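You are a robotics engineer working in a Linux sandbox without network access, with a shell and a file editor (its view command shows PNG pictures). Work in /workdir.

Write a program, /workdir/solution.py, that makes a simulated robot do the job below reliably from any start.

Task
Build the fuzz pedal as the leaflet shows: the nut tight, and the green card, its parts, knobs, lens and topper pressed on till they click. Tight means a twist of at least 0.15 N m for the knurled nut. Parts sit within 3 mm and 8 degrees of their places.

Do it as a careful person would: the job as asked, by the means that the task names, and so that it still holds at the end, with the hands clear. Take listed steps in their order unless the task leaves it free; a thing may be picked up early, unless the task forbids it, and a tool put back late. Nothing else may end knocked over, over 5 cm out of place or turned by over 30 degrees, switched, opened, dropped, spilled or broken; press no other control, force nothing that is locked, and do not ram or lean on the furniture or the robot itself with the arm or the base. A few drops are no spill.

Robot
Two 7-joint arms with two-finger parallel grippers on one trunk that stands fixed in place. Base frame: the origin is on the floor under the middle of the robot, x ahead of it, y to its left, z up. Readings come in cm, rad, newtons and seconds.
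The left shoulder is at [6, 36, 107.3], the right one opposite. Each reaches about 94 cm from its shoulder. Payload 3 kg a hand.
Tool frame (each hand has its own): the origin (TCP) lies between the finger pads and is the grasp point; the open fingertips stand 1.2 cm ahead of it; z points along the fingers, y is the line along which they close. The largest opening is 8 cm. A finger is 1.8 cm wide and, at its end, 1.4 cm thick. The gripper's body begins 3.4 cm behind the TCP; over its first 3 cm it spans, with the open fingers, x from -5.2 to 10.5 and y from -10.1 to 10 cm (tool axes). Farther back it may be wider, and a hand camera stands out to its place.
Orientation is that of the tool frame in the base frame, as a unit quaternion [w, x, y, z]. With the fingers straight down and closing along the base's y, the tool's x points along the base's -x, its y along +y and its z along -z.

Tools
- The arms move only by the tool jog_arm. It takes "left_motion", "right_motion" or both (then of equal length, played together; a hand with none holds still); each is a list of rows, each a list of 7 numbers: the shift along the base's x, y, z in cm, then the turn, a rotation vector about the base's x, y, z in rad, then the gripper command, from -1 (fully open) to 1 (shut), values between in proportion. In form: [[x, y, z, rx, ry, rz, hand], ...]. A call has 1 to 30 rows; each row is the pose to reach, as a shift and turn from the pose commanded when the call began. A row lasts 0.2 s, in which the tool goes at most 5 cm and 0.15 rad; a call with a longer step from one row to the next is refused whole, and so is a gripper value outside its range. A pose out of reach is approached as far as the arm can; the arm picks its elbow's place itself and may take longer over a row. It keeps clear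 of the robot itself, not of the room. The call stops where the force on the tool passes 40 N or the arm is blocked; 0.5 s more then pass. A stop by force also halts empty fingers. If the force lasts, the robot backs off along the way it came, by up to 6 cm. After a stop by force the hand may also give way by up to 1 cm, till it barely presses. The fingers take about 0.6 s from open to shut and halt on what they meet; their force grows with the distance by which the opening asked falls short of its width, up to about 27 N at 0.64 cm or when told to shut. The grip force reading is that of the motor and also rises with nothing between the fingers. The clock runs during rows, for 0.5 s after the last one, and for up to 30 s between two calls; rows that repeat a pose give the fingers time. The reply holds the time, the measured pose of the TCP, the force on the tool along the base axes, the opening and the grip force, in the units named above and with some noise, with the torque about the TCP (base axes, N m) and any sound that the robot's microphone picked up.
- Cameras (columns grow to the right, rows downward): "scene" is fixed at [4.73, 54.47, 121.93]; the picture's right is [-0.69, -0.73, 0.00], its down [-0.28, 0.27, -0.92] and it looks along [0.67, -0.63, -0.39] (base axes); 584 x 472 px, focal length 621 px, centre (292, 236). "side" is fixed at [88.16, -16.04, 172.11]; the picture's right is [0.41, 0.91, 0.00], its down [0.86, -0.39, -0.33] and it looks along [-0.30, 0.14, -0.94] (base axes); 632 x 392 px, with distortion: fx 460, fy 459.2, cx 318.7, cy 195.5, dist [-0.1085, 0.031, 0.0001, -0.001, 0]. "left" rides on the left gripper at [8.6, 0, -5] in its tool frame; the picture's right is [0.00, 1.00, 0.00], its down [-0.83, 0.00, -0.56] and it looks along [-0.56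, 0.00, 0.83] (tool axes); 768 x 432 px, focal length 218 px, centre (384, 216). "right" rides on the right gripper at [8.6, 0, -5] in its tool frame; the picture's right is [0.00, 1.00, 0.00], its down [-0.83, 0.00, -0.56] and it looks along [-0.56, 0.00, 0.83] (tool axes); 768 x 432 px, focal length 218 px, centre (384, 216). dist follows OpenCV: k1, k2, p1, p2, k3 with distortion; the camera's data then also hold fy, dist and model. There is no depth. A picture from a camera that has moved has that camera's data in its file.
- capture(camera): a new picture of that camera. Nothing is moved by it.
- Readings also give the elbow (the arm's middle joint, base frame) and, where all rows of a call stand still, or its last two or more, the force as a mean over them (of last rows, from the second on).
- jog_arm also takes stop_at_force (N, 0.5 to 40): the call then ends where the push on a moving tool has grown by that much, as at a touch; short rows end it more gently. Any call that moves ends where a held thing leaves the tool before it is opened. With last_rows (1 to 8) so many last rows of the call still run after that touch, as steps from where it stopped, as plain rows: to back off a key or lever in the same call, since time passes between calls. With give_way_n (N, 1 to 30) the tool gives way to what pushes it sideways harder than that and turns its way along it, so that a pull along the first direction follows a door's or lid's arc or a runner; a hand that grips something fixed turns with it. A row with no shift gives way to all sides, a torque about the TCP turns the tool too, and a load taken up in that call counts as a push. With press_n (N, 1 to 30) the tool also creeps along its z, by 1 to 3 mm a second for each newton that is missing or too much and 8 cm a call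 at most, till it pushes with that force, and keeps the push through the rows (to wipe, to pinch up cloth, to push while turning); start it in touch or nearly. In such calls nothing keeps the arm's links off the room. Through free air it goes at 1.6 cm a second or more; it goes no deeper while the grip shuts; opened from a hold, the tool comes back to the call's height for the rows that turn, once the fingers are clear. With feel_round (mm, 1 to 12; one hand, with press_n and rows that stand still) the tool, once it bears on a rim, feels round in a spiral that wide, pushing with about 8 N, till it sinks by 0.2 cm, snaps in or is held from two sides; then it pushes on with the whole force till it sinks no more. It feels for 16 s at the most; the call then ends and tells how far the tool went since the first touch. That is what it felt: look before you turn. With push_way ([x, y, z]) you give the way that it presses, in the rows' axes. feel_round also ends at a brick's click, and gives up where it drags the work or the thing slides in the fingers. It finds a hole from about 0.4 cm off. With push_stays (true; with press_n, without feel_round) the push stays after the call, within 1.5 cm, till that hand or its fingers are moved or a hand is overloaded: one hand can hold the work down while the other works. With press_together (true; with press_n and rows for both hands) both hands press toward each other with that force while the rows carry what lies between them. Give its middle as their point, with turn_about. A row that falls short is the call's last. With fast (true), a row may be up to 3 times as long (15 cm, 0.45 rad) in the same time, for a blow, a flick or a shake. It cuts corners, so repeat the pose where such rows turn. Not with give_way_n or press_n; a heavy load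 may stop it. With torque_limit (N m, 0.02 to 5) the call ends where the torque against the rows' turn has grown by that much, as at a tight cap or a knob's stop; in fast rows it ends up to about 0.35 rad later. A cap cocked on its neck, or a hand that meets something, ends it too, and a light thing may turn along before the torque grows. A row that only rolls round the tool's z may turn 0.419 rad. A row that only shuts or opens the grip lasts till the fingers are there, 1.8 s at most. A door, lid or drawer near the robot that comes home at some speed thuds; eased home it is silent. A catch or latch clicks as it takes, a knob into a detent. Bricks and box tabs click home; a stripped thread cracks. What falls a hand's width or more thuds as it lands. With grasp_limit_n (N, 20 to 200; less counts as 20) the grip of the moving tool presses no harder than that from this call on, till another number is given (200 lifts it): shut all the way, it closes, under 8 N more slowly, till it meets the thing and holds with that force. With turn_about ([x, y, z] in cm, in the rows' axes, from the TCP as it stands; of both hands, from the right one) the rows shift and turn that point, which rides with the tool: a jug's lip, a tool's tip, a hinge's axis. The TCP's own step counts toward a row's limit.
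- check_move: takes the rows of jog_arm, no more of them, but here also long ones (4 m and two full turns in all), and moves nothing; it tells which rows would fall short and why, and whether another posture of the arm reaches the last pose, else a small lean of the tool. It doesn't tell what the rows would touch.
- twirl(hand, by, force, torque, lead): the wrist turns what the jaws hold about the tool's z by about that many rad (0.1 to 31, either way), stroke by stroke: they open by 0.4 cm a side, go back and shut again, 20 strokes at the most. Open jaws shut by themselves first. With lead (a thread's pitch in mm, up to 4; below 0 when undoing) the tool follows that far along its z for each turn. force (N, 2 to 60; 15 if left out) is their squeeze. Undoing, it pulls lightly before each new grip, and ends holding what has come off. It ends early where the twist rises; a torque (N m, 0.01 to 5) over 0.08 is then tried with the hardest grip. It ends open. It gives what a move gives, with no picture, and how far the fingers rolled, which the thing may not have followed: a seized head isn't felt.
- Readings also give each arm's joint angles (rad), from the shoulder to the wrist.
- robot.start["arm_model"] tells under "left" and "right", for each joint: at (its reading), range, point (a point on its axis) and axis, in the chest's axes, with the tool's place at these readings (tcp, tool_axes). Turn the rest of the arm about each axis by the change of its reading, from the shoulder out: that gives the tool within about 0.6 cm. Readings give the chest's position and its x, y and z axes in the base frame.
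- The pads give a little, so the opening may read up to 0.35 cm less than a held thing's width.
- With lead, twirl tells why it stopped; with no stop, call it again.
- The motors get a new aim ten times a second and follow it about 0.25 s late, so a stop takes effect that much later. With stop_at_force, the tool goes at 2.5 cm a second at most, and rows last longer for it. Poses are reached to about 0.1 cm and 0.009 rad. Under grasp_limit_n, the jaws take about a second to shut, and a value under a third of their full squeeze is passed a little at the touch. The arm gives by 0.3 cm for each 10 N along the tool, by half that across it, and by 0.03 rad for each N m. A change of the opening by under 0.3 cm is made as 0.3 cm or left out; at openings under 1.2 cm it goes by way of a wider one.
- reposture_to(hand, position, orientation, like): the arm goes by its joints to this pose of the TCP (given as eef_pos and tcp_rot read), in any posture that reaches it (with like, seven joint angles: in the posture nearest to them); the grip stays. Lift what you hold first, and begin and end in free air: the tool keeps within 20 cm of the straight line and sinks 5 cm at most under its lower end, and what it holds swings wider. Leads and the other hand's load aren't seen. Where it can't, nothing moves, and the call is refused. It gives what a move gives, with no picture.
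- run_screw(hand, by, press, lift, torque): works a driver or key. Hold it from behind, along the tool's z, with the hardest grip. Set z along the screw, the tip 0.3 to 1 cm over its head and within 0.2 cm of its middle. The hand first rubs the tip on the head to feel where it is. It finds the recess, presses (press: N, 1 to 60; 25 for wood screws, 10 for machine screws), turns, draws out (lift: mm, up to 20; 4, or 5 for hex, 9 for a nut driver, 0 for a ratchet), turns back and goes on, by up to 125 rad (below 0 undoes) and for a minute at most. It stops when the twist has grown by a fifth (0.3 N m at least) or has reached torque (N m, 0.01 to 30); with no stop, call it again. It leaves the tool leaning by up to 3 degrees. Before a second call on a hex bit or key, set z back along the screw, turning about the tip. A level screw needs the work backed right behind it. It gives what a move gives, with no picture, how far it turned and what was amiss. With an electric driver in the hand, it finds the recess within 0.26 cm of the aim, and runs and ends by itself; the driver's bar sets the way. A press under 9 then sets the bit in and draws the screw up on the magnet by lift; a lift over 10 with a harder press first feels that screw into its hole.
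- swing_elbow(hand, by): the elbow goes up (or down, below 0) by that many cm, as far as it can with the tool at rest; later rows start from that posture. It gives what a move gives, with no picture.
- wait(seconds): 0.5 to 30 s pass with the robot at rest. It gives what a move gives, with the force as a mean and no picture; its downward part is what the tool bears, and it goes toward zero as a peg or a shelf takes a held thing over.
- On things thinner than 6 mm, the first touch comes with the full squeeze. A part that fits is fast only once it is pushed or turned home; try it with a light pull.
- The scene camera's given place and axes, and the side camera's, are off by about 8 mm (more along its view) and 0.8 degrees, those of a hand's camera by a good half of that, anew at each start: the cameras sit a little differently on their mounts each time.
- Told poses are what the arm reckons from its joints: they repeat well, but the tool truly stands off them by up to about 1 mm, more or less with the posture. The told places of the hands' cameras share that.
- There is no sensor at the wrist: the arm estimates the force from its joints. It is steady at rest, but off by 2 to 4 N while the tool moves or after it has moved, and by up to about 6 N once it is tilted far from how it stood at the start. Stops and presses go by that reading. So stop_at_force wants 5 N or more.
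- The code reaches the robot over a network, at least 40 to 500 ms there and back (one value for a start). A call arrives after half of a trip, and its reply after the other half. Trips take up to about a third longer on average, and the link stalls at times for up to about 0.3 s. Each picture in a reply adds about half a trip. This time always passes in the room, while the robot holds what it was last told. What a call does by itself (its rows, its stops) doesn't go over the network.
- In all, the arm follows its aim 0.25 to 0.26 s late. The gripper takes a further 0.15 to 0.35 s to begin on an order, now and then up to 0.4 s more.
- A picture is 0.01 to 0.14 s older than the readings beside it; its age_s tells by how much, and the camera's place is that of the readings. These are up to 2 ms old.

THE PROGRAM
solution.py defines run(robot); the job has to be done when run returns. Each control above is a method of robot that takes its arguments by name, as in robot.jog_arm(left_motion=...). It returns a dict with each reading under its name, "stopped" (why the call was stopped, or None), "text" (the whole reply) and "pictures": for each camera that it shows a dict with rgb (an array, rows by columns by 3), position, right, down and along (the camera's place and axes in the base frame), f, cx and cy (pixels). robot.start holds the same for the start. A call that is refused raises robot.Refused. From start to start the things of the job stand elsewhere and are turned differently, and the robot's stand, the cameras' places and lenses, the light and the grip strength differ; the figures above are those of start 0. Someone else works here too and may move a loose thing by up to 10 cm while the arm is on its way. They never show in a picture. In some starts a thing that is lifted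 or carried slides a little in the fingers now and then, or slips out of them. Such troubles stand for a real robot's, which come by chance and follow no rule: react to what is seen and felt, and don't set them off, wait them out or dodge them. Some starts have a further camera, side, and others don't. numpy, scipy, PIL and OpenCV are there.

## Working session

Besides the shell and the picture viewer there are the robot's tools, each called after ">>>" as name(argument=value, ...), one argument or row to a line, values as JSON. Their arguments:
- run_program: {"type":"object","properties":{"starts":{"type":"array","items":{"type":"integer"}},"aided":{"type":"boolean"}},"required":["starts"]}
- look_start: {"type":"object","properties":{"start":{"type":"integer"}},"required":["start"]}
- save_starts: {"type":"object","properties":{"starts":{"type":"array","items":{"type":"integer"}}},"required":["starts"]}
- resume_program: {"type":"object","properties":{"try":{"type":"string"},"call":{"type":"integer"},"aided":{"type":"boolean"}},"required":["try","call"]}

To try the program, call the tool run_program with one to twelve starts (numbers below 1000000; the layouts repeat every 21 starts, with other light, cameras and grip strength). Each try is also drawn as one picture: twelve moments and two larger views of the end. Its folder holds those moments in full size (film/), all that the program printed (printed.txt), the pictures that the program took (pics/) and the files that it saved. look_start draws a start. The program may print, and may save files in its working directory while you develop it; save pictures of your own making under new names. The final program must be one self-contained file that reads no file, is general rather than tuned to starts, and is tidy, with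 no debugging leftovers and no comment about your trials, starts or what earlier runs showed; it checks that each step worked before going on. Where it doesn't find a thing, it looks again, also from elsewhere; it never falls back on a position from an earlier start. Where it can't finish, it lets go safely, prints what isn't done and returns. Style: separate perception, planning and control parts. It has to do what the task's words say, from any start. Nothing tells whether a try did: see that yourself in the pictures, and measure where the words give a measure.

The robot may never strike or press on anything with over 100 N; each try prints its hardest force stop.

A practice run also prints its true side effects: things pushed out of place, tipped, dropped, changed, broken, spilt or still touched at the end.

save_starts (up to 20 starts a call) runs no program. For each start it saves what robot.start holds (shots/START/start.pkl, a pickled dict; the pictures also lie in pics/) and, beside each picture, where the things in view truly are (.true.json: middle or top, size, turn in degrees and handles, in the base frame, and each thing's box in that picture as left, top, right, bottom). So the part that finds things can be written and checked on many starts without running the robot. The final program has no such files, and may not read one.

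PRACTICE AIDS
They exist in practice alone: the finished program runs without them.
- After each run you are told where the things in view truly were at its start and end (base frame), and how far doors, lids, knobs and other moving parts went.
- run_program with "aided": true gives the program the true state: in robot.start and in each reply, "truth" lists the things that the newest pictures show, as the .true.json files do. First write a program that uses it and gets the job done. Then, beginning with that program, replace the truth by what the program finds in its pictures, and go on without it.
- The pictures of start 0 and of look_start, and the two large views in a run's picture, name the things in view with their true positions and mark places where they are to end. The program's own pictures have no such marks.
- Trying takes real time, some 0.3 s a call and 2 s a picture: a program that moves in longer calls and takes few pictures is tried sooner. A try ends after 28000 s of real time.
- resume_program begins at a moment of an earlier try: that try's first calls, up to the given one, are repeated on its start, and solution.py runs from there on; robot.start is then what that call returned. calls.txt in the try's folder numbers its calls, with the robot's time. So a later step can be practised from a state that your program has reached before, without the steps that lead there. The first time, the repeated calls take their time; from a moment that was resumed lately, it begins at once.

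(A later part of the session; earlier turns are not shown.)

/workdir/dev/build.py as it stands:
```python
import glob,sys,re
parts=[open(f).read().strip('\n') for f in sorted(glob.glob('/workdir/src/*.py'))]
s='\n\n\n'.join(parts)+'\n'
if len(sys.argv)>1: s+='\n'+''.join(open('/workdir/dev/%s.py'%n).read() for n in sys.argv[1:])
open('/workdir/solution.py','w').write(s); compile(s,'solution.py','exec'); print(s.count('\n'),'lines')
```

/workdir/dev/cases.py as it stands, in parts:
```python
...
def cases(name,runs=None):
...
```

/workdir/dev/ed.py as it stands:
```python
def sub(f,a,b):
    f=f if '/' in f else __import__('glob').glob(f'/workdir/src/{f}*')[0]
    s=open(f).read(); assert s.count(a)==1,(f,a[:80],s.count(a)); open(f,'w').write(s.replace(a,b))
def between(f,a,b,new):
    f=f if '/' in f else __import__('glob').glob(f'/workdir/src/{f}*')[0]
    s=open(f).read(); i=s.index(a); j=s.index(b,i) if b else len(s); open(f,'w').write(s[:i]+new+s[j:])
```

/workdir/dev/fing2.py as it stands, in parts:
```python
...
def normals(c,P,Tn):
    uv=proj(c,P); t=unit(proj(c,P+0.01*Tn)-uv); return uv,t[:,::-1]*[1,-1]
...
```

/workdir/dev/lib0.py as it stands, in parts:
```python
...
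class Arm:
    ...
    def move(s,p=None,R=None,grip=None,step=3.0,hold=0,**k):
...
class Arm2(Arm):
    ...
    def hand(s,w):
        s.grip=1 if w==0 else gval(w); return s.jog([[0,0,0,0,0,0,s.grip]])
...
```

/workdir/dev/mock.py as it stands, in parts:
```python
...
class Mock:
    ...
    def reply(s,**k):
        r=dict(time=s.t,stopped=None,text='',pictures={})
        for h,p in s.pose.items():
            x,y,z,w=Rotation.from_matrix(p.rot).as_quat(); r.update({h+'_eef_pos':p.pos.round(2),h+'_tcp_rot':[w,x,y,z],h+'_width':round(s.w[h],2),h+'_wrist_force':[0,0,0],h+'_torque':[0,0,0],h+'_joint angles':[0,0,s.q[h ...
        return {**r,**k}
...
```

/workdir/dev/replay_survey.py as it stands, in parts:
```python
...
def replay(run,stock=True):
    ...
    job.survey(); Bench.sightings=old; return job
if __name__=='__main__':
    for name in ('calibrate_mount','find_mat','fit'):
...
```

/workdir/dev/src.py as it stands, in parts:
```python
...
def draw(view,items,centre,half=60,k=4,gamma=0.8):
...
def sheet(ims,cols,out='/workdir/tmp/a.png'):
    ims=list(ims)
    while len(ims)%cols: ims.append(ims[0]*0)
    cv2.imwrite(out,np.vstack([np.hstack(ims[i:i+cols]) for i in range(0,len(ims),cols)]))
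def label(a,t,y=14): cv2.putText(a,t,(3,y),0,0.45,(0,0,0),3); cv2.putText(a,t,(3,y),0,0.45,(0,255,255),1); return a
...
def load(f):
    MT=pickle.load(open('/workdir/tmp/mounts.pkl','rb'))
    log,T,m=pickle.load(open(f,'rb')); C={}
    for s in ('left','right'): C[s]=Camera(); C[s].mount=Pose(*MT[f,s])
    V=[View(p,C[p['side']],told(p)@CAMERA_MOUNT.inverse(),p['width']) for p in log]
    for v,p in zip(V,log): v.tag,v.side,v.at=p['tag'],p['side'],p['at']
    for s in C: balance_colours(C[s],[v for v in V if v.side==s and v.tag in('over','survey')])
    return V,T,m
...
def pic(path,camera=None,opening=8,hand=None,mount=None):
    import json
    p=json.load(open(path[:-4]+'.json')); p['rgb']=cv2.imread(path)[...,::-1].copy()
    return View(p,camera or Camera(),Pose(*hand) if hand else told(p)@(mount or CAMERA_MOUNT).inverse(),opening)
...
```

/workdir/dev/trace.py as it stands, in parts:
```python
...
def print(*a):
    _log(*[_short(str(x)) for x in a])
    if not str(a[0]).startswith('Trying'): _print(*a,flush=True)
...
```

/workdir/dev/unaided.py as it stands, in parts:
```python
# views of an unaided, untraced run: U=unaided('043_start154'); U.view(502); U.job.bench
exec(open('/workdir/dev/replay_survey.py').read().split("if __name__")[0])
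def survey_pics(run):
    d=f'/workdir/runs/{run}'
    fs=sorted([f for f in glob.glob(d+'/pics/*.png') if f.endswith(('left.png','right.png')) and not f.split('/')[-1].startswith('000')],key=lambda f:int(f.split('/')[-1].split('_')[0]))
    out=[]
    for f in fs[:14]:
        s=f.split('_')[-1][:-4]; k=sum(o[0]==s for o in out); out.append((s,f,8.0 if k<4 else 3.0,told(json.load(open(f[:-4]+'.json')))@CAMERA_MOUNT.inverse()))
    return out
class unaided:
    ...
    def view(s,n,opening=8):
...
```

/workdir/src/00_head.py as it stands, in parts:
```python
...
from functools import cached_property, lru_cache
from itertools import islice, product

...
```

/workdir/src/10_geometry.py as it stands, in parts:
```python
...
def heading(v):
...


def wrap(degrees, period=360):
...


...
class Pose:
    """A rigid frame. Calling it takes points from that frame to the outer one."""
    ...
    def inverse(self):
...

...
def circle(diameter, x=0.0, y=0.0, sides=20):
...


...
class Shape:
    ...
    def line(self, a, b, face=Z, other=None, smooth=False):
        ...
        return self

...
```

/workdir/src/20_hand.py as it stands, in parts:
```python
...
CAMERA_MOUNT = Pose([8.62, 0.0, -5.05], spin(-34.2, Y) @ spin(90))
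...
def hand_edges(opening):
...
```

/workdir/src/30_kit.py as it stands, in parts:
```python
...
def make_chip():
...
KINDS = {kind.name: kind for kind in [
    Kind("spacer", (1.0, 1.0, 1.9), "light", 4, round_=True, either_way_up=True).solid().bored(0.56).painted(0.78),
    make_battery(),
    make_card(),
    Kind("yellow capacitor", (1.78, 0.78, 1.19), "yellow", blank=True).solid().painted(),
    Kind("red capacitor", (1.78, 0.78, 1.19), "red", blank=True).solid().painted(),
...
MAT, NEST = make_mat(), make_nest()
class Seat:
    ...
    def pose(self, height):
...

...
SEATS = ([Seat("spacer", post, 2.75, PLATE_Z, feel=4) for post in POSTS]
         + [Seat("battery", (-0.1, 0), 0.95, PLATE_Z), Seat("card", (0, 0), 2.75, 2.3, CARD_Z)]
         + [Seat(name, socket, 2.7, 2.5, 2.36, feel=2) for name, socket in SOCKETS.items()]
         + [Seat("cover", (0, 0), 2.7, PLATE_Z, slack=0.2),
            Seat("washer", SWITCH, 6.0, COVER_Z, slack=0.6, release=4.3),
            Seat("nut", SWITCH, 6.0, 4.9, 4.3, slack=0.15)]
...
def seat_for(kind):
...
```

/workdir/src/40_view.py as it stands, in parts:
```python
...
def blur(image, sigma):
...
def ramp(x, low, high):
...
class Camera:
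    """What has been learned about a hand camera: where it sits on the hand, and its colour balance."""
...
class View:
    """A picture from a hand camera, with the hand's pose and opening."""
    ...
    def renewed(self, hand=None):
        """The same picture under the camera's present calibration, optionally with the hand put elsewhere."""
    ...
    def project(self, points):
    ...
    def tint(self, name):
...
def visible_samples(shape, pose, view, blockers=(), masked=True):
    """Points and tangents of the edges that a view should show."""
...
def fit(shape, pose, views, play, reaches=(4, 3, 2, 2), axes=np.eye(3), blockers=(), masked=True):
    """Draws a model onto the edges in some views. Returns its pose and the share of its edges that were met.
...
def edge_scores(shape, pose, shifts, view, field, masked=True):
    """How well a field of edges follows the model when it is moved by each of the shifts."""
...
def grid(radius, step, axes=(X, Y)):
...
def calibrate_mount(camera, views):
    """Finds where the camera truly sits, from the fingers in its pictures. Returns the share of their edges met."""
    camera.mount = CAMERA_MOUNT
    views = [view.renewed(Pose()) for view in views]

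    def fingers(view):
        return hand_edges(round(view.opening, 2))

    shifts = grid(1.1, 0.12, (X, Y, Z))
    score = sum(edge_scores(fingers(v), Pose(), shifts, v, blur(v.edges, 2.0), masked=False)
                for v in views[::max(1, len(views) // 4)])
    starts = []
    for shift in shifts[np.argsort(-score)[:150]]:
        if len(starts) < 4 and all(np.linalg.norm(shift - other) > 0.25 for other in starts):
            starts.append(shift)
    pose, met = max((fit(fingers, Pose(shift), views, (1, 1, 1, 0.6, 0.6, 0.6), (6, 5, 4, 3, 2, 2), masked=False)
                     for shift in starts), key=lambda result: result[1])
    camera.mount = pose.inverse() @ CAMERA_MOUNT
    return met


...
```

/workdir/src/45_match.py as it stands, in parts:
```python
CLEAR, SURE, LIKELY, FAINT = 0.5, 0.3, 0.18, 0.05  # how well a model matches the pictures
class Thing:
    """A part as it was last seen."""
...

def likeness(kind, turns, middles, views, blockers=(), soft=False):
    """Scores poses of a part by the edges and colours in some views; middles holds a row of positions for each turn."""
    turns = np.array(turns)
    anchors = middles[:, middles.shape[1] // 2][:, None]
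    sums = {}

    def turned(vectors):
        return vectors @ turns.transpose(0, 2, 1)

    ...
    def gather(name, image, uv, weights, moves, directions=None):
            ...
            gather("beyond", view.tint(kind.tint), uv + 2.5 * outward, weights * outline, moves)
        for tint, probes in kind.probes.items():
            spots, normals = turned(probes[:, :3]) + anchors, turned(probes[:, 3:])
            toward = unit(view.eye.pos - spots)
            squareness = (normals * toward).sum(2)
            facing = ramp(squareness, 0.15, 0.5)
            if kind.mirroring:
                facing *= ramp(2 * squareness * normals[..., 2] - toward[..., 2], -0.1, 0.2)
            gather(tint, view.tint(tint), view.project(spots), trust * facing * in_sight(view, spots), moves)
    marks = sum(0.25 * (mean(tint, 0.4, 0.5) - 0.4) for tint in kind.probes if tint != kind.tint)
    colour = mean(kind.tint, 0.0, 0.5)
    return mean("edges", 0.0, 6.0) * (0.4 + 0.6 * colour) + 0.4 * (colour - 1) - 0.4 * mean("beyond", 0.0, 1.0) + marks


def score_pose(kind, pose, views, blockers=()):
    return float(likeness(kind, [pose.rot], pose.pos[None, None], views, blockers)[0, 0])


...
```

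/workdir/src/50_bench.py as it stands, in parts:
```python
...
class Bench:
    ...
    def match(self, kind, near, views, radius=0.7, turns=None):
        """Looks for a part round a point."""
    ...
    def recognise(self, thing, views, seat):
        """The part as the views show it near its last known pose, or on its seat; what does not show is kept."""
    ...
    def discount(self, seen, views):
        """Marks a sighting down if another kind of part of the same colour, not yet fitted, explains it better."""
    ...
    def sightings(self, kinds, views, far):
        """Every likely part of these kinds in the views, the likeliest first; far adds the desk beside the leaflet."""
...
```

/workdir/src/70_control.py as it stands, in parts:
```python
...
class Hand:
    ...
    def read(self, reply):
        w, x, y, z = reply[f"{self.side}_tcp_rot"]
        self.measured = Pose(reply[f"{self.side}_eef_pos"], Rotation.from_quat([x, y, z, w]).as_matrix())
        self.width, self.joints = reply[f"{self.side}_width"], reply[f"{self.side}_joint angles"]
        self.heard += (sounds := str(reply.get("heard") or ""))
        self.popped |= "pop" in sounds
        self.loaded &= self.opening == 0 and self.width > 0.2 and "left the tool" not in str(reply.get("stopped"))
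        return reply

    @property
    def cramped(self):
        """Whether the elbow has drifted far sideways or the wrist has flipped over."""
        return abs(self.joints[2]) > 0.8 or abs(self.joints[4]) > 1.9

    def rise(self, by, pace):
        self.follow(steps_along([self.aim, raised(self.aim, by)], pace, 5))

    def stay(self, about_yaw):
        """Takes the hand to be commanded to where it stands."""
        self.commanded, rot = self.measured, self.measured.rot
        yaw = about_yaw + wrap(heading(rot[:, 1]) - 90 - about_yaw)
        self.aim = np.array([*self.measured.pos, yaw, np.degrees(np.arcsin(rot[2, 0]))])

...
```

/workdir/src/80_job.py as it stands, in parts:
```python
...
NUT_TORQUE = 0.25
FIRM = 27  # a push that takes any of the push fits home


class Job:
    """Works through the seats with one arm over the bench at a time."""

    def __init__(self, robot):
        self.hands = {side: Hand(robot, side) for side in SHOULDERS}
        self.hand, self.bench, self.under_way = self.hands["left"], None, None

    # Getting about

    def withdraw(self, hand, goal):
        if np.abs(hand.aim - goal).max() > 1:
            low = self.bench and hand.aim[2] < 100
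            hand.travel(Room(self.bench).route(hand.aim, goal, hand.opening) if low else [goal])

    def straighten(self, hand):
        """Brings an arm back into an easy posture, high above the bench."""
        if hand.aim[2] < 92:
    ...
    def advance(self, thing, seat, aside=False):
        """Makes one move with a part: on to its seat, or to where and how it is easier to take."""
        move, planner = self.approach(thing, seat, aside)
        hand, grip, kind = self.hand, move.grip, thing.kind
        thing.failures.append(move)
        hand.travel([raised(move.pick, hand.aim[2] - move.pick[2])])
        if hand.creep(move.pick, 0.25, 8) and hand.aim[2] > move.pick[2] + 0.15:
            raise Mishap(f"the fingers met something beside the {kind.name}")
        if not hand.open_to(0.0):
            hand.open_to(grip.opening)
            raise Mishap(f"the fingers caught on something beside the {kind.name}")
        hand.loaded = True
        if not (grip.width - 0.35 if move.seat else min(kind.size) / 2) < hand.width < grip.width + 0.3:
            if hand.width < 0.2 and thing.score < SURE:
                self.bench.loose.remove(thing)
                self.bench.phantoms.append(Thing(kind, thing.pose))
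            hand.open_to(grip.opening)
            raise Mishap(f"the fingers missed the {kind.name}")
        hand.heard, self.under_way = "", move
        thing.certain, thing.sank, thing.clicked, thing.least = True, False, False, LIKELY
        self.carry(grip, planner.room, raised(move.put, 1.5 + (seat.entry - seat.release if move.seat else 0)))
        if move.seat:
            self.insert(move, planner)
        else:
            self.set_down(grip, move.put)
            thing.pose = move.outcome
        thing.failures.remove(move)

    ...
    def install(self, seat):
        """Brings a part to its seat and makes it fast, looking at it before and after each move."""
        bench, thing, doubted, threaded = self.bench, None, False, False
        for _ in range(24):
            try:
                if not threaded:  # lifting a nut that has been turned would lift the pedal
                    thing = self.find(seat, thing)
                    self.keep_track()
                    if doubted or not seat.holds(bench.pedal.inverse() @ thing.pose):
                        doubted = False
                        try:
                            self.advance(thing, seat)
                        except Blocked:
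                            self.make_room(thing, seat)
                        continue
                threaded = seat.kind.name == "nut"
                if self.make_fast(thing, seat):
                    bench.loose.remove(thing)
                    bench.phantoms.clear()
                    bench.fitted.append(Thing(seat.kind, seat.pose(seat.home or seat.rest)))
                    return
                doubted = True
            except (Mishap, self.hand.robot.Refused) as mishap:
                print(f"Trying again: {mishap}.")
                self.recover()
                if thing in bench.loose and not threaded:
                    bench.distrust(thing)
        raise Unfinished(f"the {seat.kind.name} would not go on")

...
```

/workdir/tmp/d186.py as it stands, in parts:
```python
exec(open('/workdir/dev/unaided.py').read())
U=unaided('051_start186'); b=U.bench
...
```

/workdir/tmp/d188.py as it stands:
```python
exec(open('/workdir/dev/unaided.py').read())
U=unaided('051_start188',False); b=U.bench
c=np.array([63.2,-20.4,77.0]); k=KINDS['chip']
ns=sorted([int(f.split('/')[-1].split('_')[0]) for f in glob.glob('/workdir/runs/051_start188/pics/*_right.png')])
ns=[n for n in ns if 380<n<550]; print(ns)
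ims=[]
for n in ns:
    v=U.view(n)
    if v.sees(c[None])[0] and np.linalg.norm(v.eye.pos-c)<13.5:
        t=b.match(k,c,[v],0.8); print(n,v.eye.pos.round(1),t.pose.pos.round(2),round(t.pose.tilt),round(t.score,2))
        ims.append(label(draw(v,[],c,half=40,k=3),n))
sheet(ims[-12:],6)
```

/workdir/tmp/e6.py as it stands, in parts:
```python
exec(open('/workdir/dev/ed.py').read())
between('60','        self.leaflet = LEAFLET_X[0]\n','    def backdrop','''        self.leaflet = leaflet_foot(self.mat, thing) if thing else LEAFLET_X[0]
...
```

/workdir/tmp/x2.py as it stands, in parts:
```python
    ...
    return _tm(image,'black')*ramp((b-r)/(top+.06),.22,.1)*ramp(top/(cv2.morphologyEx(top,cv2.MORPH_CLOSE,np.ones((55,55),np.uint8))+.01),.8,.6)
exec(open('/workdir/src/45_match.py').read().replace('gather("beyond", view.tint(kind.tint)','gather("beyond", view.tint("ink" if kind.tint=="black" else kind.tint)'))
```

```bash
cd /workdir && cat > tmp/d186b.py <<'EOF'
exec(open('/workdir/dev/replay_survey.py').read().split("if __name__")[0])
cm=calibrate_mount
def calibrate_mount(c,v):
    r=cm(c,v); print('cal',round(r,2),(c.mount.pos-CAMERA_MOUNT.pos).round(2),Rotation.from_matrix(c.mount.rot@CAMERA_MOUNT.rot.T).as_rotvec(degrees=True).round(2)); return r
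j=replay(sys.argv[1],False); b=j.bench
print('mat',b.mat.pos,b.mat.yaw,'pedal',b.pedal.pos,b.pedal.yaw)
for t in b.loose: print(t.kind.name,t.pose.pos.round(2),round(t.pose.tilt),round(t.score,2))
for s,h in j.hands.items():
    c=h.camera; print(s,(c.mount.pos-CAMERA_MOUNT.pos).round(2),Rotation.from_matrix(c.mount.rot@CAMERA_MOUNT.rot.T).as_rotvec(degrees=True).round(2))
ims=[]
for v in [j.seen[2],j.seen[6]]:
    v=v.renewed(); a=v.raw.copy(); a=cv2.resize(a,None,fx=2,fy=2)
    for sh,po in [(hand_edges(round(v.opening,2)),v.hand),(NEST,b.pedal),(MAT,b.mat)]+[(t.kind.shape,t.pose) for t in b.loose]:
        p,_=visible_samples(sh,po,v,masked=False)
        for u in v.project(p): cv2.circle(a,tuple((2*u+.5).round().astype(int).tolist()),1,(255,0,255),-1)
    ims.append(a[200:,300:1250][::-1,::-1,::-1])
cv2.imwrite('/workdir/tmp/a186.png',np.vstack(ims))
EOF
python3 tmp/d186b.py 051_start186 & sed -i 's/half=40,k=3),n)/half=40,k=3),str(n))/' tmp/d188.py; python3 tmp/d188.py | tail -22; wait
```

```text
[384, 397, 401, 405, 409, 413, 416, 420, 424, 430, 433, 436, 439, 442, 445, 513, 516, 519, 522, 525, 528, 533, 537, 540, 543, 548]
384 [ 66.  -22.9  86.9] [ 62.96 -21.31  76.4 ] 90 -0.38
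397 [ 63.4 -22.6  88. ] [ 63.22 -20.32  76.99] 90 0.28
401 [ 58.4 -17.9  87.9] [ 63.07 -20.35  76.99] 90 0.16
540 [ 61.  -20.6  88.1] [ 63.17 -20.37  76.99] 90 0.31
543 [ 66.2 -24.9  87.9] [ 63.18 -20.38  76.99] 90 0.08
cal 0.36 [-0.73 -0.09  1.05] [0.89 0.28 1.68]
cal 0.62 [-0.64 -0.38  0.44] [ 0.12 -0.18 -0.6 ]
mat [64.174 -6.967 76.   ] 0.19570386486387975 pedal [64.174 -6.967 76.   ] -0.010467029806130783
card [63.96 11.84 77.1 ] 0 0.36
cover [64.05  3.53 78.29] 1 0.3
left [-0.77 -0.15  1.06] [0.91 0.22 1.22]
right [-0.64 -0.28  0.46] [ 0.51 -0.25 -0.2 ]
```

View /workdir/tmp/a186.png

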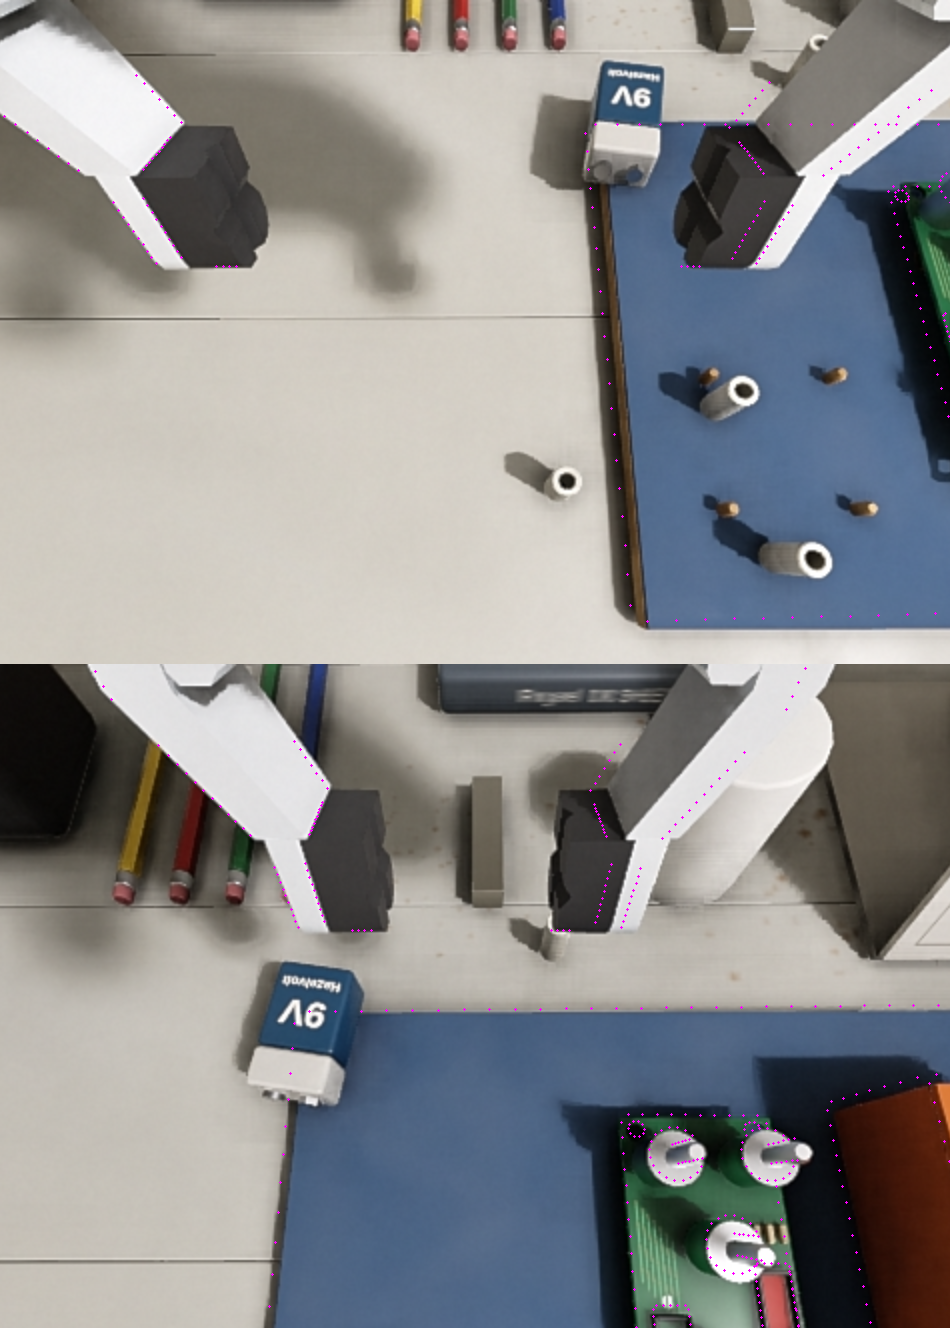

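View /workdir/tmp/a.png

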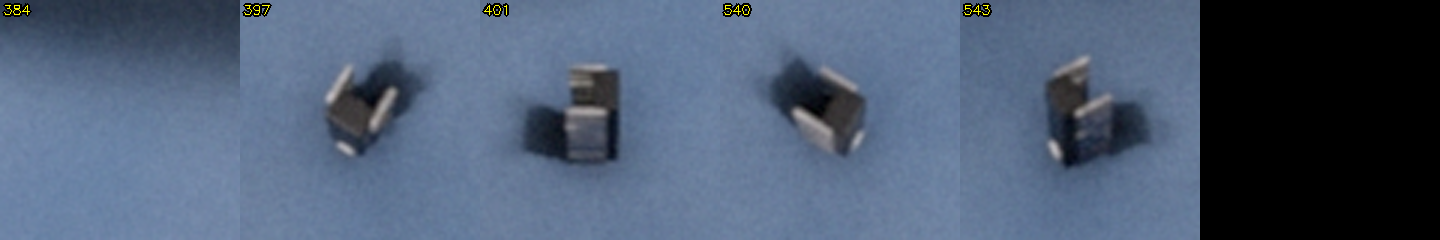

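```bash
cd /workdir && cat > tmp/d186c.py <<'EOF'
exec(open('/workdir/dev/unaided.py').read())
import time
def cal(views,radius,step,n,apart):
    camera=Camera(); views=[View(v.picture,camera,Pose(),v.opening) for v in views]
    fingers=lambda view: hand_edges(round(view.opening, 2))
    shifts = grid(radius, step, (X, Y, Z))
    score = sum(edge_scores(fingers(v), Pose(), shifts, v, blur(v.edges, 2.0), masked=False) for v in views[::max(1, len(views) // 4)])
    starts = []
    for i in np.argsort(-score)[:1500]:
        if len(starts) < n and all(np.linalg.norm(shifts[i] - shifts[o]) > apart for o in starts): starts.append(i)
    for i in starts:
        pose,met=fit(fingers, Pose(shifts[i]), views, (1, 1, 1, 0.6, 0.6, 0.6), (6, 5, 4, 3, 2, 2), masked=False)
        m=pose.inverse()@CAMERA_MOUNT
        print(shifts[i].round(2),round(score[i],2),'->',round(met,2),(m.pos-CAMERA_MOUNT.pos).round(2),Rotation.from_matrix(m.rot@CAMERA_MOUNT.rot.T).as_rotvec(degrees=True).round(2))
P=survey_pics('051_start186')
vs=[pic(f,Camera(),o,(h.pos,h.rot)) for s,f,o,h in P if s=='left']
t=time.time(); cal(vs,1.8,0.12,12,0.25); print(time.time()-t)
EOF
python3 tmp/d186c.py &
cat > tmp/d188b.py <<'EOF'
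exec(open('/workdir/dev/unaided.py').read())
U=unaided('051_start188',False); b=U.bench; b.fitted=[Thing(x.kind,x.pose(x.home or x.rest)) for x in SEATS[:8]]; b.loose=[t for t in b.loose if t.kind.name!='card']
c=np.array([63.2,-20.4,77.0]); k=KINDS['chip']
for ns in ([397],[397,401],[397,401,405],[540,543,548]):
    vs=[U.view(n) for n in ns]
    t=b.match(k,c,vs,0.8); s=b.recognise(t,vs,seat_for(k)); sc=s.score; b.discount(s,vs)
    print(ns,t.pose.pos.round(2),round(t.score,2),round(sc,2),'disc',round(s.score,2),'knob',round(b.match(KINDS['knob'],c,vs,0.8).score,2), s.pose.rot.round(2).tolist())
ims=[]
for n in (397,401,405,540,543,548):
    v=U.view(n); ims.append(label(draw(v,[],c,half=30,k=4),str(n)))
for n in (397,401,405,540,543,548):
    v=U.view(n); ims.append(label(draw(v,[(k.shape,t.pose)],c,half=30,k=4),str(n)))
sheet(ims,6)
EOF
python3 tmp/d188b.py; wait; grep -n "def draw" -A14 dev/src.py
```

```text
[ 1.08  0.24 -1.32] 2.5 -> 0.61 [-1.05 -0.29  1.29] [-0.23 -0.14 -0.31]
[ 0.96  0.24 -1.08] 1.67 -> 0.61 [-1.05 -0.29  1.29] [-0.23 -0.14 -0.31]
[ 0.72  0.48 -1.08] 1.36 -> 0.36 [-0.73 -0.09  1.05] [0.88 0.27 1.67]
[ 0.72  0.   -1.08] 1.22 -> 0.34 [-0.74 -0.4   1.07] [-1.33  0.03 -1.74]
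[ 0.48  0.6  -0.96] 1.09 -> 0.33 [-0.51 -0.14  1.1 ] [ 0.54 -0.31  2.25]
[ 0.84  0.12 -1.32] 1.03 -> 0.61 [-1.04 -0.29  1.29] [-0.23 -0.15 -0.31]
[ 0.48 -0.12 -0.96] 0.94 -> 0.27 [-0.57 -0.39  1.16] [-0.63 -0.48 -2.41]
[-1.08  1.32 -0.48] 0.89 -> 0.22 [ 1.14 -1.29  0.53] [ 0.96 -0.45 -0.02]
[ 0.6   0.6  -1.32] 0.89 -> 0.32 [-0.67 -0.24  1.39] [-1.02 -0.53  1.61]
[ 0.24  0.6  -0.84] 0.87 -> 0.24 [-0.33 -0.5   0.83] [0.29 0.22 0.36]
[-0.36 -0.84 -1.32] 0.86 -> 0.18 [0.39 0.7  1.15] [ 0.03  0.64 -0.68]
[-0.72  1.08 -0.72] 0.85 -> 0.23 [ 0.8  -1.09  0.79] [ 0.71 -0.86 -0.31]
1.6009833812713623
[397] [ 63.22 -20.32  76.99] 0.28 0.28 disc 0.28 knob -0.05 [[-0.0, 0.89, -0.45], [0.0, -0.45, -0.89], [-1.0, -0.0, 0.0]]
[397, 401] [ 63.19 -20.33  76.98] 0.16 0.19 disc 0.19 knob -0.13 [[0.0, 0.93, -0.37], [0.0, -0.37, -0.93], [-1.0, -0.0, -0.0]]
[397, 401, 405] [ 63.21 -20.26  76.99] 0.1 0.1 disc 0.1 knob -0.13 [[0.0, 0.61, -0.79], [0.0, 0.79, 0.61], [1.0, -0.0, 0.0]]
[540, 543, 548] [ 63.19 -20.36  76.97] 0.11 0.14 disc 0.14 knob -0.15 [[0.0, 0.86, -0.52], [-0.0, -0.52, -0.86], [-1.0, 0.0, 0.0]]
5:def draw(view,items,centre,half=60,k=4,gamma=0.8):
6-    u,v=view.project(np.array(centre,float)); u,v=int(u)-half,int(v)-half
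7-    a=cv2.copyMakeBorder(view.raw,400,400,400,400,cv2.BORDER_CONSTANT); u=int(np.clip(u,-400,768+400-2*half)); v=int(np.clip(v,-400,432+400-2*half))
8-    a=a[v+400:v+400+2*half,u+400:u+400+2*half,::-1]
9-    a=cv2.resize((255*(a/255.)**gamma).astype(np.uint8),None,fx=k,fy=k,interpolation=cv2.INTER_CUBIC)
10-    for shape,pose,*col in items:
11-        p,_=visible_samples(shape,pose,view)
12-        for q in (view.project(p)-[u,v]+.5)*k-.5: cv2.circle(a,tuple((q*16).astype(int).tolist()),18,col[0] if col else (255,0,255),-1,cv2.LINE_AA,4)
13-    return a[::-1,::-1].copy()
14-def sheet(ims,cols,out='/workdir/tmp/a.png'):
15-    ims=list(ims)
16-    while len(ims)%cols: ims.append(ims[0]*0)
17-    cv2.imwrite(out,np.vstack([np.hstack(ims[i:i+cols]) for i in range(0,len(ims),cols)]))
18-def label(a,t,y=14): cv2.putText(a,t,(3,y),0,0.45,(0,0,0),3); cv2.putText(a,t,(3,y),0,0.45,(0,255,255),1); return a
19-def told(p):
```

View /workdir/tmp/a.png

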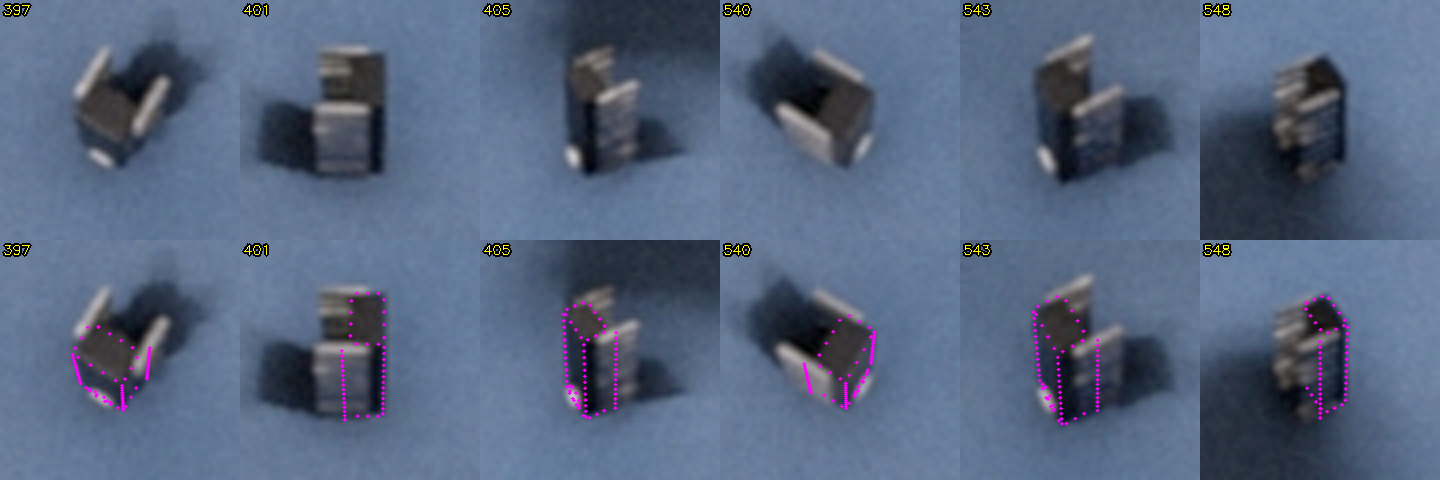

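```bash
cd /workdir && cat > tmp/e1.py <<'EOF'
exec(open('/workdir/dev/ed.py').read())
sub('40','''    shifts = grid(1.1, 0.12, (X, Y, Z))
    score = sum(edge_scores(fingers(v), Pose(), shifts, v, blur(v.edges, 2.0), masked=False)
                for v in views[::max(1, len(views) // 4)])
''','''    def scores(view):
        field = blur(view.edges, 2.0)
        return np.concatenate([edge_scores(fingers(view), Pose(), part, view, field, masked=False)
                               for part in np.array_split(shifts, 20)])

    shifts = grid(2.7, 0.12, (X, Y, Z))
    score = sum(map(scores, views[::max(1, len(views) // 4)]))
''')
sub('40','if len(starts) < 4 and','if len(starts) < 6 and')
sub('80','''            thing.pose = move.outcome
''','''            thing.pose, thing.least = move.outcome, FAINT  # on the open mat, little else can pass for it
''')
sub('80','''FIRM = 27  # a push that takes any of the push fits home
''','''FIRM = 27  # a push that takes any of the push fits home
PATIENCE = 1500  # seconds after which a part is given up
''')
sub('80','''        for _ in range(24):
            try:
                if not threaded:''','''        deadline = self.time + PATIENCE
        for _ in takewhile(lambda _: self.time < deadline, range(24)):
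            try:
                if not threaded:''')
sub('80','''    # Getting about
''','''    @property
    def time(self):
        return max(hand.time for hand in self.hands.values())

    # Getting about
''')
sub('70','''        self.width, self.joints = reply[f"{self.side}_width"], reply[f"{self.side}_joint angles"]
''','''        self.width, self.joints = reply[f"{self.side}_width"], reply[f"{self.side}_joint angles"]
        self.time = reply["time"]
''')
sub('00','from itertools import islice, product','from itertools import islice, product, takewhile')
EOF
python3 tmp/e1.py; python3 dev/build.py; python3 -c "
import pickle; d=pickle.load(open('shots/186/start.pkl','rb')); print([k for k in d], repr(d['time']))"
cat > tmp/d186d.py <<'EOF'
exec(open('/workdir/dev/unaided.py').read())
import time
runs=sorted(d.split('/')[-1] for p in sys.argv[1:] for d in glob.glob('/workdir/runs/%s_start*'%p))
for r in runs:
    P=survey_pics(r); out=[]
    for side in ('left','right'):
        c=Camera(); vs=[pic(f,c,o,(h.pos,h.rot)) for s,f,o,h in P if s==side]
        t=time.time(); met=calibrate_mount(c,vs); out.append(f"{met:.2f} |{np.linalg.norm(c.mount.pos-CAMERA_MOUNT.pos):.2f}| {time.time()-t:.0f}s")
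    print(r,out,flush=True)
EOF
(python3 tmp/d186d.py 051 048 > tmp/cal.txt &) ; head -30 dev/t_cases.py; head -24 dev/t_rank.py
cat > tmp/d188c.py <<'EOF'
exec(open('/workdir/dev/unaided.py').read())
U=unaided('051_start188',False); b=U.bench; b.fitted=[Thing(x.kind,x.pose(x.home or x.rest)) for x in SEATS[:8]]; b.loose=[t for t in b.loose if t.kind.name!='card']
c=np.array([63.2,-20.4,77.0]); k=KINDS['chip']
def test(tag):
    o=[]
    for ns in ([397],[397,401],[397,401,405],[540,543,548],[405],[548]):
        vs=[U.view(n) for n in ns]; t=b.match(k,c,vs,0.8); o.append(f"{t.score:.2f}/{t.pose.rot[2,0]:.0f}/{heading(t.pose.rot[:,2]):.0f}")
    print(tag,o,flush=True)
test('old')
for e,s in product((-1,1),repeat=2):
    for y in (0.33,0.45): k.shape.line([0.97*e,y*s,-0.41],[0.97*e,y*s,0.0 if y<0.4 else 0.2],e*X)
test('pins')
EOF
python3 tmp/d188c.py; cat tmp/cal.txt
```

```text
2365 lines
['stopped', 'text', 'time', 'left_eef_pos', 'left_tcp_rot', 'left_wrist_force', 'left_torque', 'left_width', 'left_gripper_force', 'left_joint angles', 'left_elbow', 'right_eef_pos', 'right_tcp_rot', 'right_wrist_force', 'right_torque', 'right_width', 'right_gripper_force', 'right_joint angles', 'right_elbow', 'chest position', 'chest axes', 'pictures', 'arm_model'] 0.0
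exec(open('/workdir/dev/src.py').read()); exec(open('/workdir/dev/cases.py').read())
if os.environ.get('X'): exec(open(os.environ['X']).read())
NAME={'spacer':'spacer','battery':'battery','chip':'chip','washer':'washer','nut':'nut','knob':'knob','lens':'lens','capacitor':None}
rng=np.random.default_rng(0); ims=[]
for name in sys.argv[1].split(','):
    R=[]; t0=time.time()
    for run,vs,S,t,B in cases(name)+old_cases(name):
        c=np.array(t['centre']); v=vs[0]
        k=KINDS[name if name!='capacitor' else 'red capacitor' if pick_pixels(v.tint('red'),v.project(c))>pick_pixels(v.tint('yellow'),v.project(c)) else 'yellow capacitor']
        row=[]
        for views in (S,vs[:1],vs[:2]):
            th=B.match(k,c+[*rng.uniform(-.3,.3,2),0],views,.8)
            ey=abs(wrap(th.pose.yaw-t['yaw']-90,360 if k.keyed else 180)) if t['tilt']<3 and not k.round else 0
            et=abs(th.pose.tilt-t['tilt']); et=min(et,abs(180-th.pose.tilt-t['tilt'])) if k.blank or k.either_way_up else et
            row.append((th.score,np.linalg.norm(th.pose.pos-c),ey,et))
        R.append(row); r=np.array(row)
        if r[0,0]<.2 or r[0,1]>.4 or r[1:,0].min()<.25 or r[1:,1].max()>.22 or r[1:,2].max()>5 or r[1:,3].max()>10:
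            print(' ',name,run,B.mat.local(c).round(1),f't{t["tilt"]}',' | '.join('s%.2f d%.2f y%.0f t%.0f'%tuple(x) for x in r))
            ims+=[label(draw(u,[(k.shape,th.pose)],c,int(u.scale(c)*k.radius*1.3)+2,100/(int(u.scale(c)*k.radius*1.3)+2)),run) for u in (vs*2)[:2]]
        for u in S+vs:
            u.tints.clear(); [u.__dict__.pop(a,0) for a in('image','edges','soft_edges','speckle','clear')]
    R=np.array(R); print(name,len(R),'score min/10/50',*np.percentile(R[:,:,0],[0,10,50],axis=0).T.round(2),'d90',np.percentile(R[:,:,1],90,axis=0).round(2),'yaw90',np.percentile(R[:,:,2],90,axis=0).round(1),f'{(time.time()-t0)/len(R)/3:.2f}s',flush=True)
if ims: sheet([cv2.resize(a,(200,200)) for a in ims[:24]],6)
# survey sightings: score of each true part against the best false one
exec(open('/workdir/dev/src.py').read()); exec(open('/workdir/dev/cases.py').read())
if os.environ.get('X'): exec(open(os.environ['X']).read())
def surveys():
    for d in sorted(glob.glob('/workdir/runs/0[2-9]*_start*/state_0.pkl')):
        run=d.split('/')[-2]
        if not any(run.startswith(r) for r in os.environ.get('R','023,027').split(',')): continue
        V=run_views(run); B=run_bench(run,0); st=int(run.split('start')[1])%21; T=[]
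        for f in glob.glob(f'/workdir/shots/{st}/pics/*.true.json')+glob.glob(f'/workdir/shots/{st+21}/pics/*.true.json'):
            j=__import__('json').load(open(f)); j=j['things'] if isinstance(j,dict) else j
            T+=[t for t in j if not any(np.linalg.norm(np.subtract(t['centre'],u['centre']))<.3 for u in T)]
        yield run,[V[n] for n in V.list if n<=B.n][2:],T,B
if __name__=='__main__':
  names=sys.argv[1].split(','); R={n:[] for n in names}
  for run,S,T,B in surveys():
    B.loose=[t for t in B.loose if t.kind.radius>5]
    for n in names:
        k=KINDS[n]; F=B.sightings([k],S,False); mine=[np.array(t['centre']) for t in T if n.split()[-1] in t['name']]; others=[np.array(t['centre']) for t in T]
        true=[max([f.score for f in F if np.linalg.norm(f.pose.pos-c)<.6],default=-1) for c in mine]
        false=[f for f in F if all(np.linalg.norm((f.pose.pos-c)[:2])>.9 for c in others)][:1]
        R[n].append((min(true,default=1),false[0].score if false else -1))
        if R[n][-1][0]<max(.2,R[n][-1][1]+.1): print(' ',run,n,np.round(true,2),[(round(f.score,2),B.pedal.local(f.pose.pos).round(1).tolist()) for f in false],flush=True)
  for n in names: r=np.array(R[n]); print(n,'true',np.percentile(r[:,0],[0,10,50]).round(2),'false',np.percentile(r[:,1],[50,90,100]).round(2),'wrong',(r[:,0]<r[:,1]).sum())
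old ['0.28/-1/-120', '0.16/-1/-113', '0.10/1/148', '0.11/-1/-120', '-0.02/0/-48', '-0.00/1/127']
pins ['0.36/1/-120', '0.18/-1/-117', '0.11/-1/-119', '0.15/-1/-119', '-0.01/0/-45', '0.01/1/-115']
```

```bash
cd /workdir && cat > tmp/xA.py <<'EOF'
k=KINDS['chip']
for e,s in product((-1,1),repeat=2):
    for y in (0.33,0.45): k.shape.line([0.97*e,y*s,-0.41],[0.97*e,y*s,0.0 if y<0.4 else 0.2],e*X)
EOF
cat > tmp/xB.py <<'EOF'
exec(open('/workdir/tmp/xA.py').read())
_s=open('/workdir/src/45_match.py').read(); _s=_s[_s.index('def likeness'):_s.index('def score_pose')]
_s=_s.replace("            gather(tint, view.tint(tint)","            if kind.name=='chip' and tint=='black': facing *= 0.3+0.7*ramp(2 * squareness * normals[..., 2] - toward[..., 2], -0.1, 0.2)\n            gather(tint, view.tint(tint)")
exec(_s)
EOF
cat >> tmp/d188c.py <<'EOF'
k=KINDS['chip']=make_chip(); exec(open('/workdir/tmp/xB.py').read()); test('B')
EOF
python3 tmp/d188c.py; cat tmp/cal.txt
(timeout 200 python3 dev/t_cases.py chip > tmp/c0.txt 2>&1 &  X=tmp/xA.py timeout 200 python3 dev/t_cases.py chip > tmp/cA.txt 2>&1 & X=tmp/xB.py timeout 200 python3 dev/t_cases.py chip > tmp/cB.txt 2>&1; wait); tail -n 8 tmp/c0.txt tmp/cA.txt tmp/cB.txt | cut -c1-200; cat tmp/cal.txt
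```

```text
old ['0.28/-1/-120', '0.16/-1/-113', '0.10/1/148', '0.11/-1/-120', '-0.02/0/-48', '-0.00/1/127']
pins ['0.36/1/-120', '0.18/-1/-117', '0.11/-1/-119', '0.15/-1/-119', '-0.01/0/-45', '0.01/1/-115']
B ['0.36/1/-120', '0.30/-1/-117', '0.27/-1/-119', '0.29/-1/-121', '0.08/-1/-127', '0.10/-1/-115']
048_start163 ['0.77 |0.75| 3s', '0.79 |0.32| 3s']
048_start172 ['0.73 |0.57| 3s', '0.70 |0.75| 3s']
048_start173 ['0.84 |0.50| 3s', '0.81 |0.88| 3s']
==> tmp/c0.txt <==

==> tmp/cA.txt <==

==> tmp/cB.txt <==
048_start163 ['0.77 |0.75| 3s', '0.79 |0.32| 3s']
048_start172 ['0.73 |0.57| 3s', '0.70 |0.75| 3s']
048_start173 ['0.84 |0.50| 3s', '0.81 |0.88| 3s']
048_start174 ['0.86 |0.88| 3s', '0.83 |0.30| 5s']
048_start177 ['0.83 |0.35| 5s', '0.81 |0.16| 5s']
048_start178 ['0.66 |0.89| 4s', '0.80 |0.52| 5s']
048_start179 ['0.73 |0.46| 5s', '0.82 |0.69| 5s']
048_start181 ['0.90 |0.17| 5s', '0.84 |1.00| 4s']
```

```bash
cd /workdir && ps aux --sort=-rss | head -4 | cut -c1-150; free -m | head -2; cat tmp/cal.txt | tail -9; cat dev/cases.py | cut -c1-220
```

```text
USER       PID %CPU %MEM    VSZ   RSS TTY      STAT START   TIME COMMAND
root         1  0.5  0.3  67460 15288 ?        S<Ll Dec27   7:36 /process_api --firecracker-init --addr 0.0.0.0:2024 --max-ws-buffer-size 32768 --bloc
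agent     7496  0.0  0.1   7112  4236 ?        R    14:35   0:00 ps aux --sort=-rss
               total        used        free      shared  buff/cache   available
Mem:            3984         364        3573          13         283        3620
048_start181 ['0.90 |0.17| 5s', '0.84 |1.00| 4s']
051_start184 ['0.64 |1.02| 5s', '0.85 |0.96| 144s']
051_start185 ['0.81 |0.52| 3s', '0.64 |0.75| 3s']
051_start186 ['0.61 |1.69| 3s', '0.62 |0.86| 3s']
051_start187 ['0.72 |0.43| 3s', '0.82 |0.45| 3s']
051_start188 ['0.74 |0.67| 3s', '0.79 |0.63| 3s']
051_start189 ['0.85 |0.69| 4s', '0.65 |0.84| 4s']
051_start190 ['0.87 |0.33| 3s', '0.69 |0.79| 3s']
051_start191 ['0.86 |0.30| 3s', '0.74 |0.75| 3s']
# cases(name): per run, the close views of a part while it lay where it first lay: (tag, views, survey views, truth, bench)
import os
def cases(name,runs=None):
    out=[]
    for d in sorted(glob.glob('/workdir/runs/0[2-9]*_start*/views.pkl')):
        run=d.split('/')[-2]; vs=pickle.load(open(d,'rb'))
        if len(vs[0])<5 or not os.path.exists(d[:-9]+'state_0.pkl') or runs and not any(r in run for r in runs): continue
        V=run_views(run); n0=run_bench(run,0).n; T=[]
        for v in vs:
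            if v[0]<=n0: T+=[t for t in v[4] or [] if name in t['name'] and not any(np.linalg.norm(np.subtract(t['centre'],u['centre']))<.3 for u in T)]
        for t in T:
            c=np.array(t['centre']); near=[v[0] for v in vs if v[0]>n0 and np.linalg.norm(np.array(v[3][0])-c)<13 and any(name in u['name'] and np.linalg.norm(u['centre']-c)<.15 and abs(u['tilt']-t['tilt'])<5 for u in v[
            near=[n for n in near if V[n].sees(c[None])[0] and np.linalg.norm(V[n].eye.pos-c)<15.5]
            if near: out.append((run,[V[n] for n in near],[V[n] for n in V.list if n<=n0][2:],t,bench_at(run,near[0])))
    return out
def old_cases(name):
    out=[]
    for f in RUNS:
        V,T,m=load(f); B=Bench(Pose(m)); a,b,p,q,L=pickle.load(open(f[:-8]+'/bench.pkl','rb')) if os.path.exists(f[:-8]+'/bench.pkl') else (m,np.eye(3),m,np.eye(3),[])
        B=Bench(Pose(a,b)); B.pedal=Pose(p,q); B.loose=[Thing(KINDS[n],Pose(x,r),s) for n,x,r,s in L]
        for i,v in enumerate(V):
            if v.tag.startswith('nadir') and name in v.tag:
                _,n,x,y=v.tag.split(':'); t=min([t for t in T if t['name']==n],key=lambda t:abs(t['centre'][0]-float(x))+abs(t['centre'][1]-float(y)))
                out.append((f.split('/')[-2],[u for u in V[i:i+2] if u.tag.endswith(v.tag[5:])],[u for u in V if u.tag=='survey'],t,B))
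    return out
```

```bash
cd /workdir && cat > tmp/tv.py <<'EOF'
exec(open('/workdir/dev/src.py').read()); exec(open('/workdir/dev/cases.py').read())
L0=likeness; k0=KINDS['chip']; k1=KINDS['chip']=make_chip(); exec(open('/workdir/tmp/xB.py').read()); L1=likeness
rng=np.random.default_rng(0); R=[]; t0=time.time()
for run in sorted(d.split('/')[-1] for p in sys.argv[1:] for d in glob.glob('/workdir/runs/%s_start*'%p)):
    if time.time()-t0>130: break
    for _,vs,S,t,B in cases('chip',[run]):
        c=np.array(t['centre']); off=[*rng.uniform(-.3,.3,2),0]; row=[]; B.loose=[u for u in B.loose if u.kind.large]
        for k,L in((k0,L0),(k1,L1)):
            likeness=L; KINDS['chip']=k; th=B.match(k,c+off,vs[:2],.8)
            ey=abs(wrap(th.pose.yaw-t['yaw']-90)) if t['tilt']<3 else 0
            F=B.sightings([k],S,False)
            true=max([f.score for f in F if np.linalg.norm(f.pose.pos-c)<.6],default=-1); false=max([f.score for f in F if np.linalg.norm(f.pose.pos-c)>1],default=-1)
            row.append((th.score,np.linalg.norm(th.pose.pos-c),ey,abs(th.pose.tilt-t['tilt']),true,false))
        R.append(row); print(run,f't{t["tilt"]}',' | '.join('s%.2f d%.2f y%.0f t%.0f sv %.2f f %.2f'%x for x in row),flush=True)
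EOF
(timeout 170 python3 tmp/tv.py 041 042 > tmp/v1.txt 2>&1 & timeout 170 python3 tmp/tv.py 037 038 > tmp/v2.txt 2>&1; wait); cat tmp/v1.txt tmp/v2.txt | cut -c1-150
```

```text
041_start136 t0 s0.51 d0.06 y0 t0 sv -1.00 f 0.33 | s0.53 d0.06 y0 t0 sv 0.30 f 0.34
041_start137 t0 s0.59 d0.14 y1 t0 sv 0.45 f 0.13 | s0.58 d0.14 y1 t0 sv 0.44 f 0.12
041_start138 t0 s0.24 d0.09 y0 t0 sv 0.61 f 0.17 | s0.16 d0.09 y0 t0 sv 0.60 f 0.17
041_start139 t0 s0.59 d0.08 y0 t0 sv 0.44 f 0.27 | s0.57 d0.08 y0 t0 sv 0.40 f 0.29
041_start140 t0 s0.72 d0.08 y0 t0 sv 0.66 f 0.22 | s0.68 d0.08 y0 t0 sv 0.69 f 0.20
037_start110 t0 s0.52 d0.04 y0 t0 sv 0.39 f 0.17 | s0.48 d0.04 y0 t0 sv 0.39 f 0.14
037_start113 t0 s0.52 d0.07 y1 t0 sv 0.21 f 0.16 | s0.51 d0.07 y1 t0 sv 0.17 f 0.15
037_start115 t0 s0.63 d0.05 y0 t0 sv 0.43 f 0.30 | s0.63 d0.05 y0 t0 sv 0.42 f 0.31
037_start116 t0 s0.51 d0.14 y1 t0 sv 0.37 f 0.12 | s0.57 d0.07 y1 t0 sv 0.36 f 0.11
```

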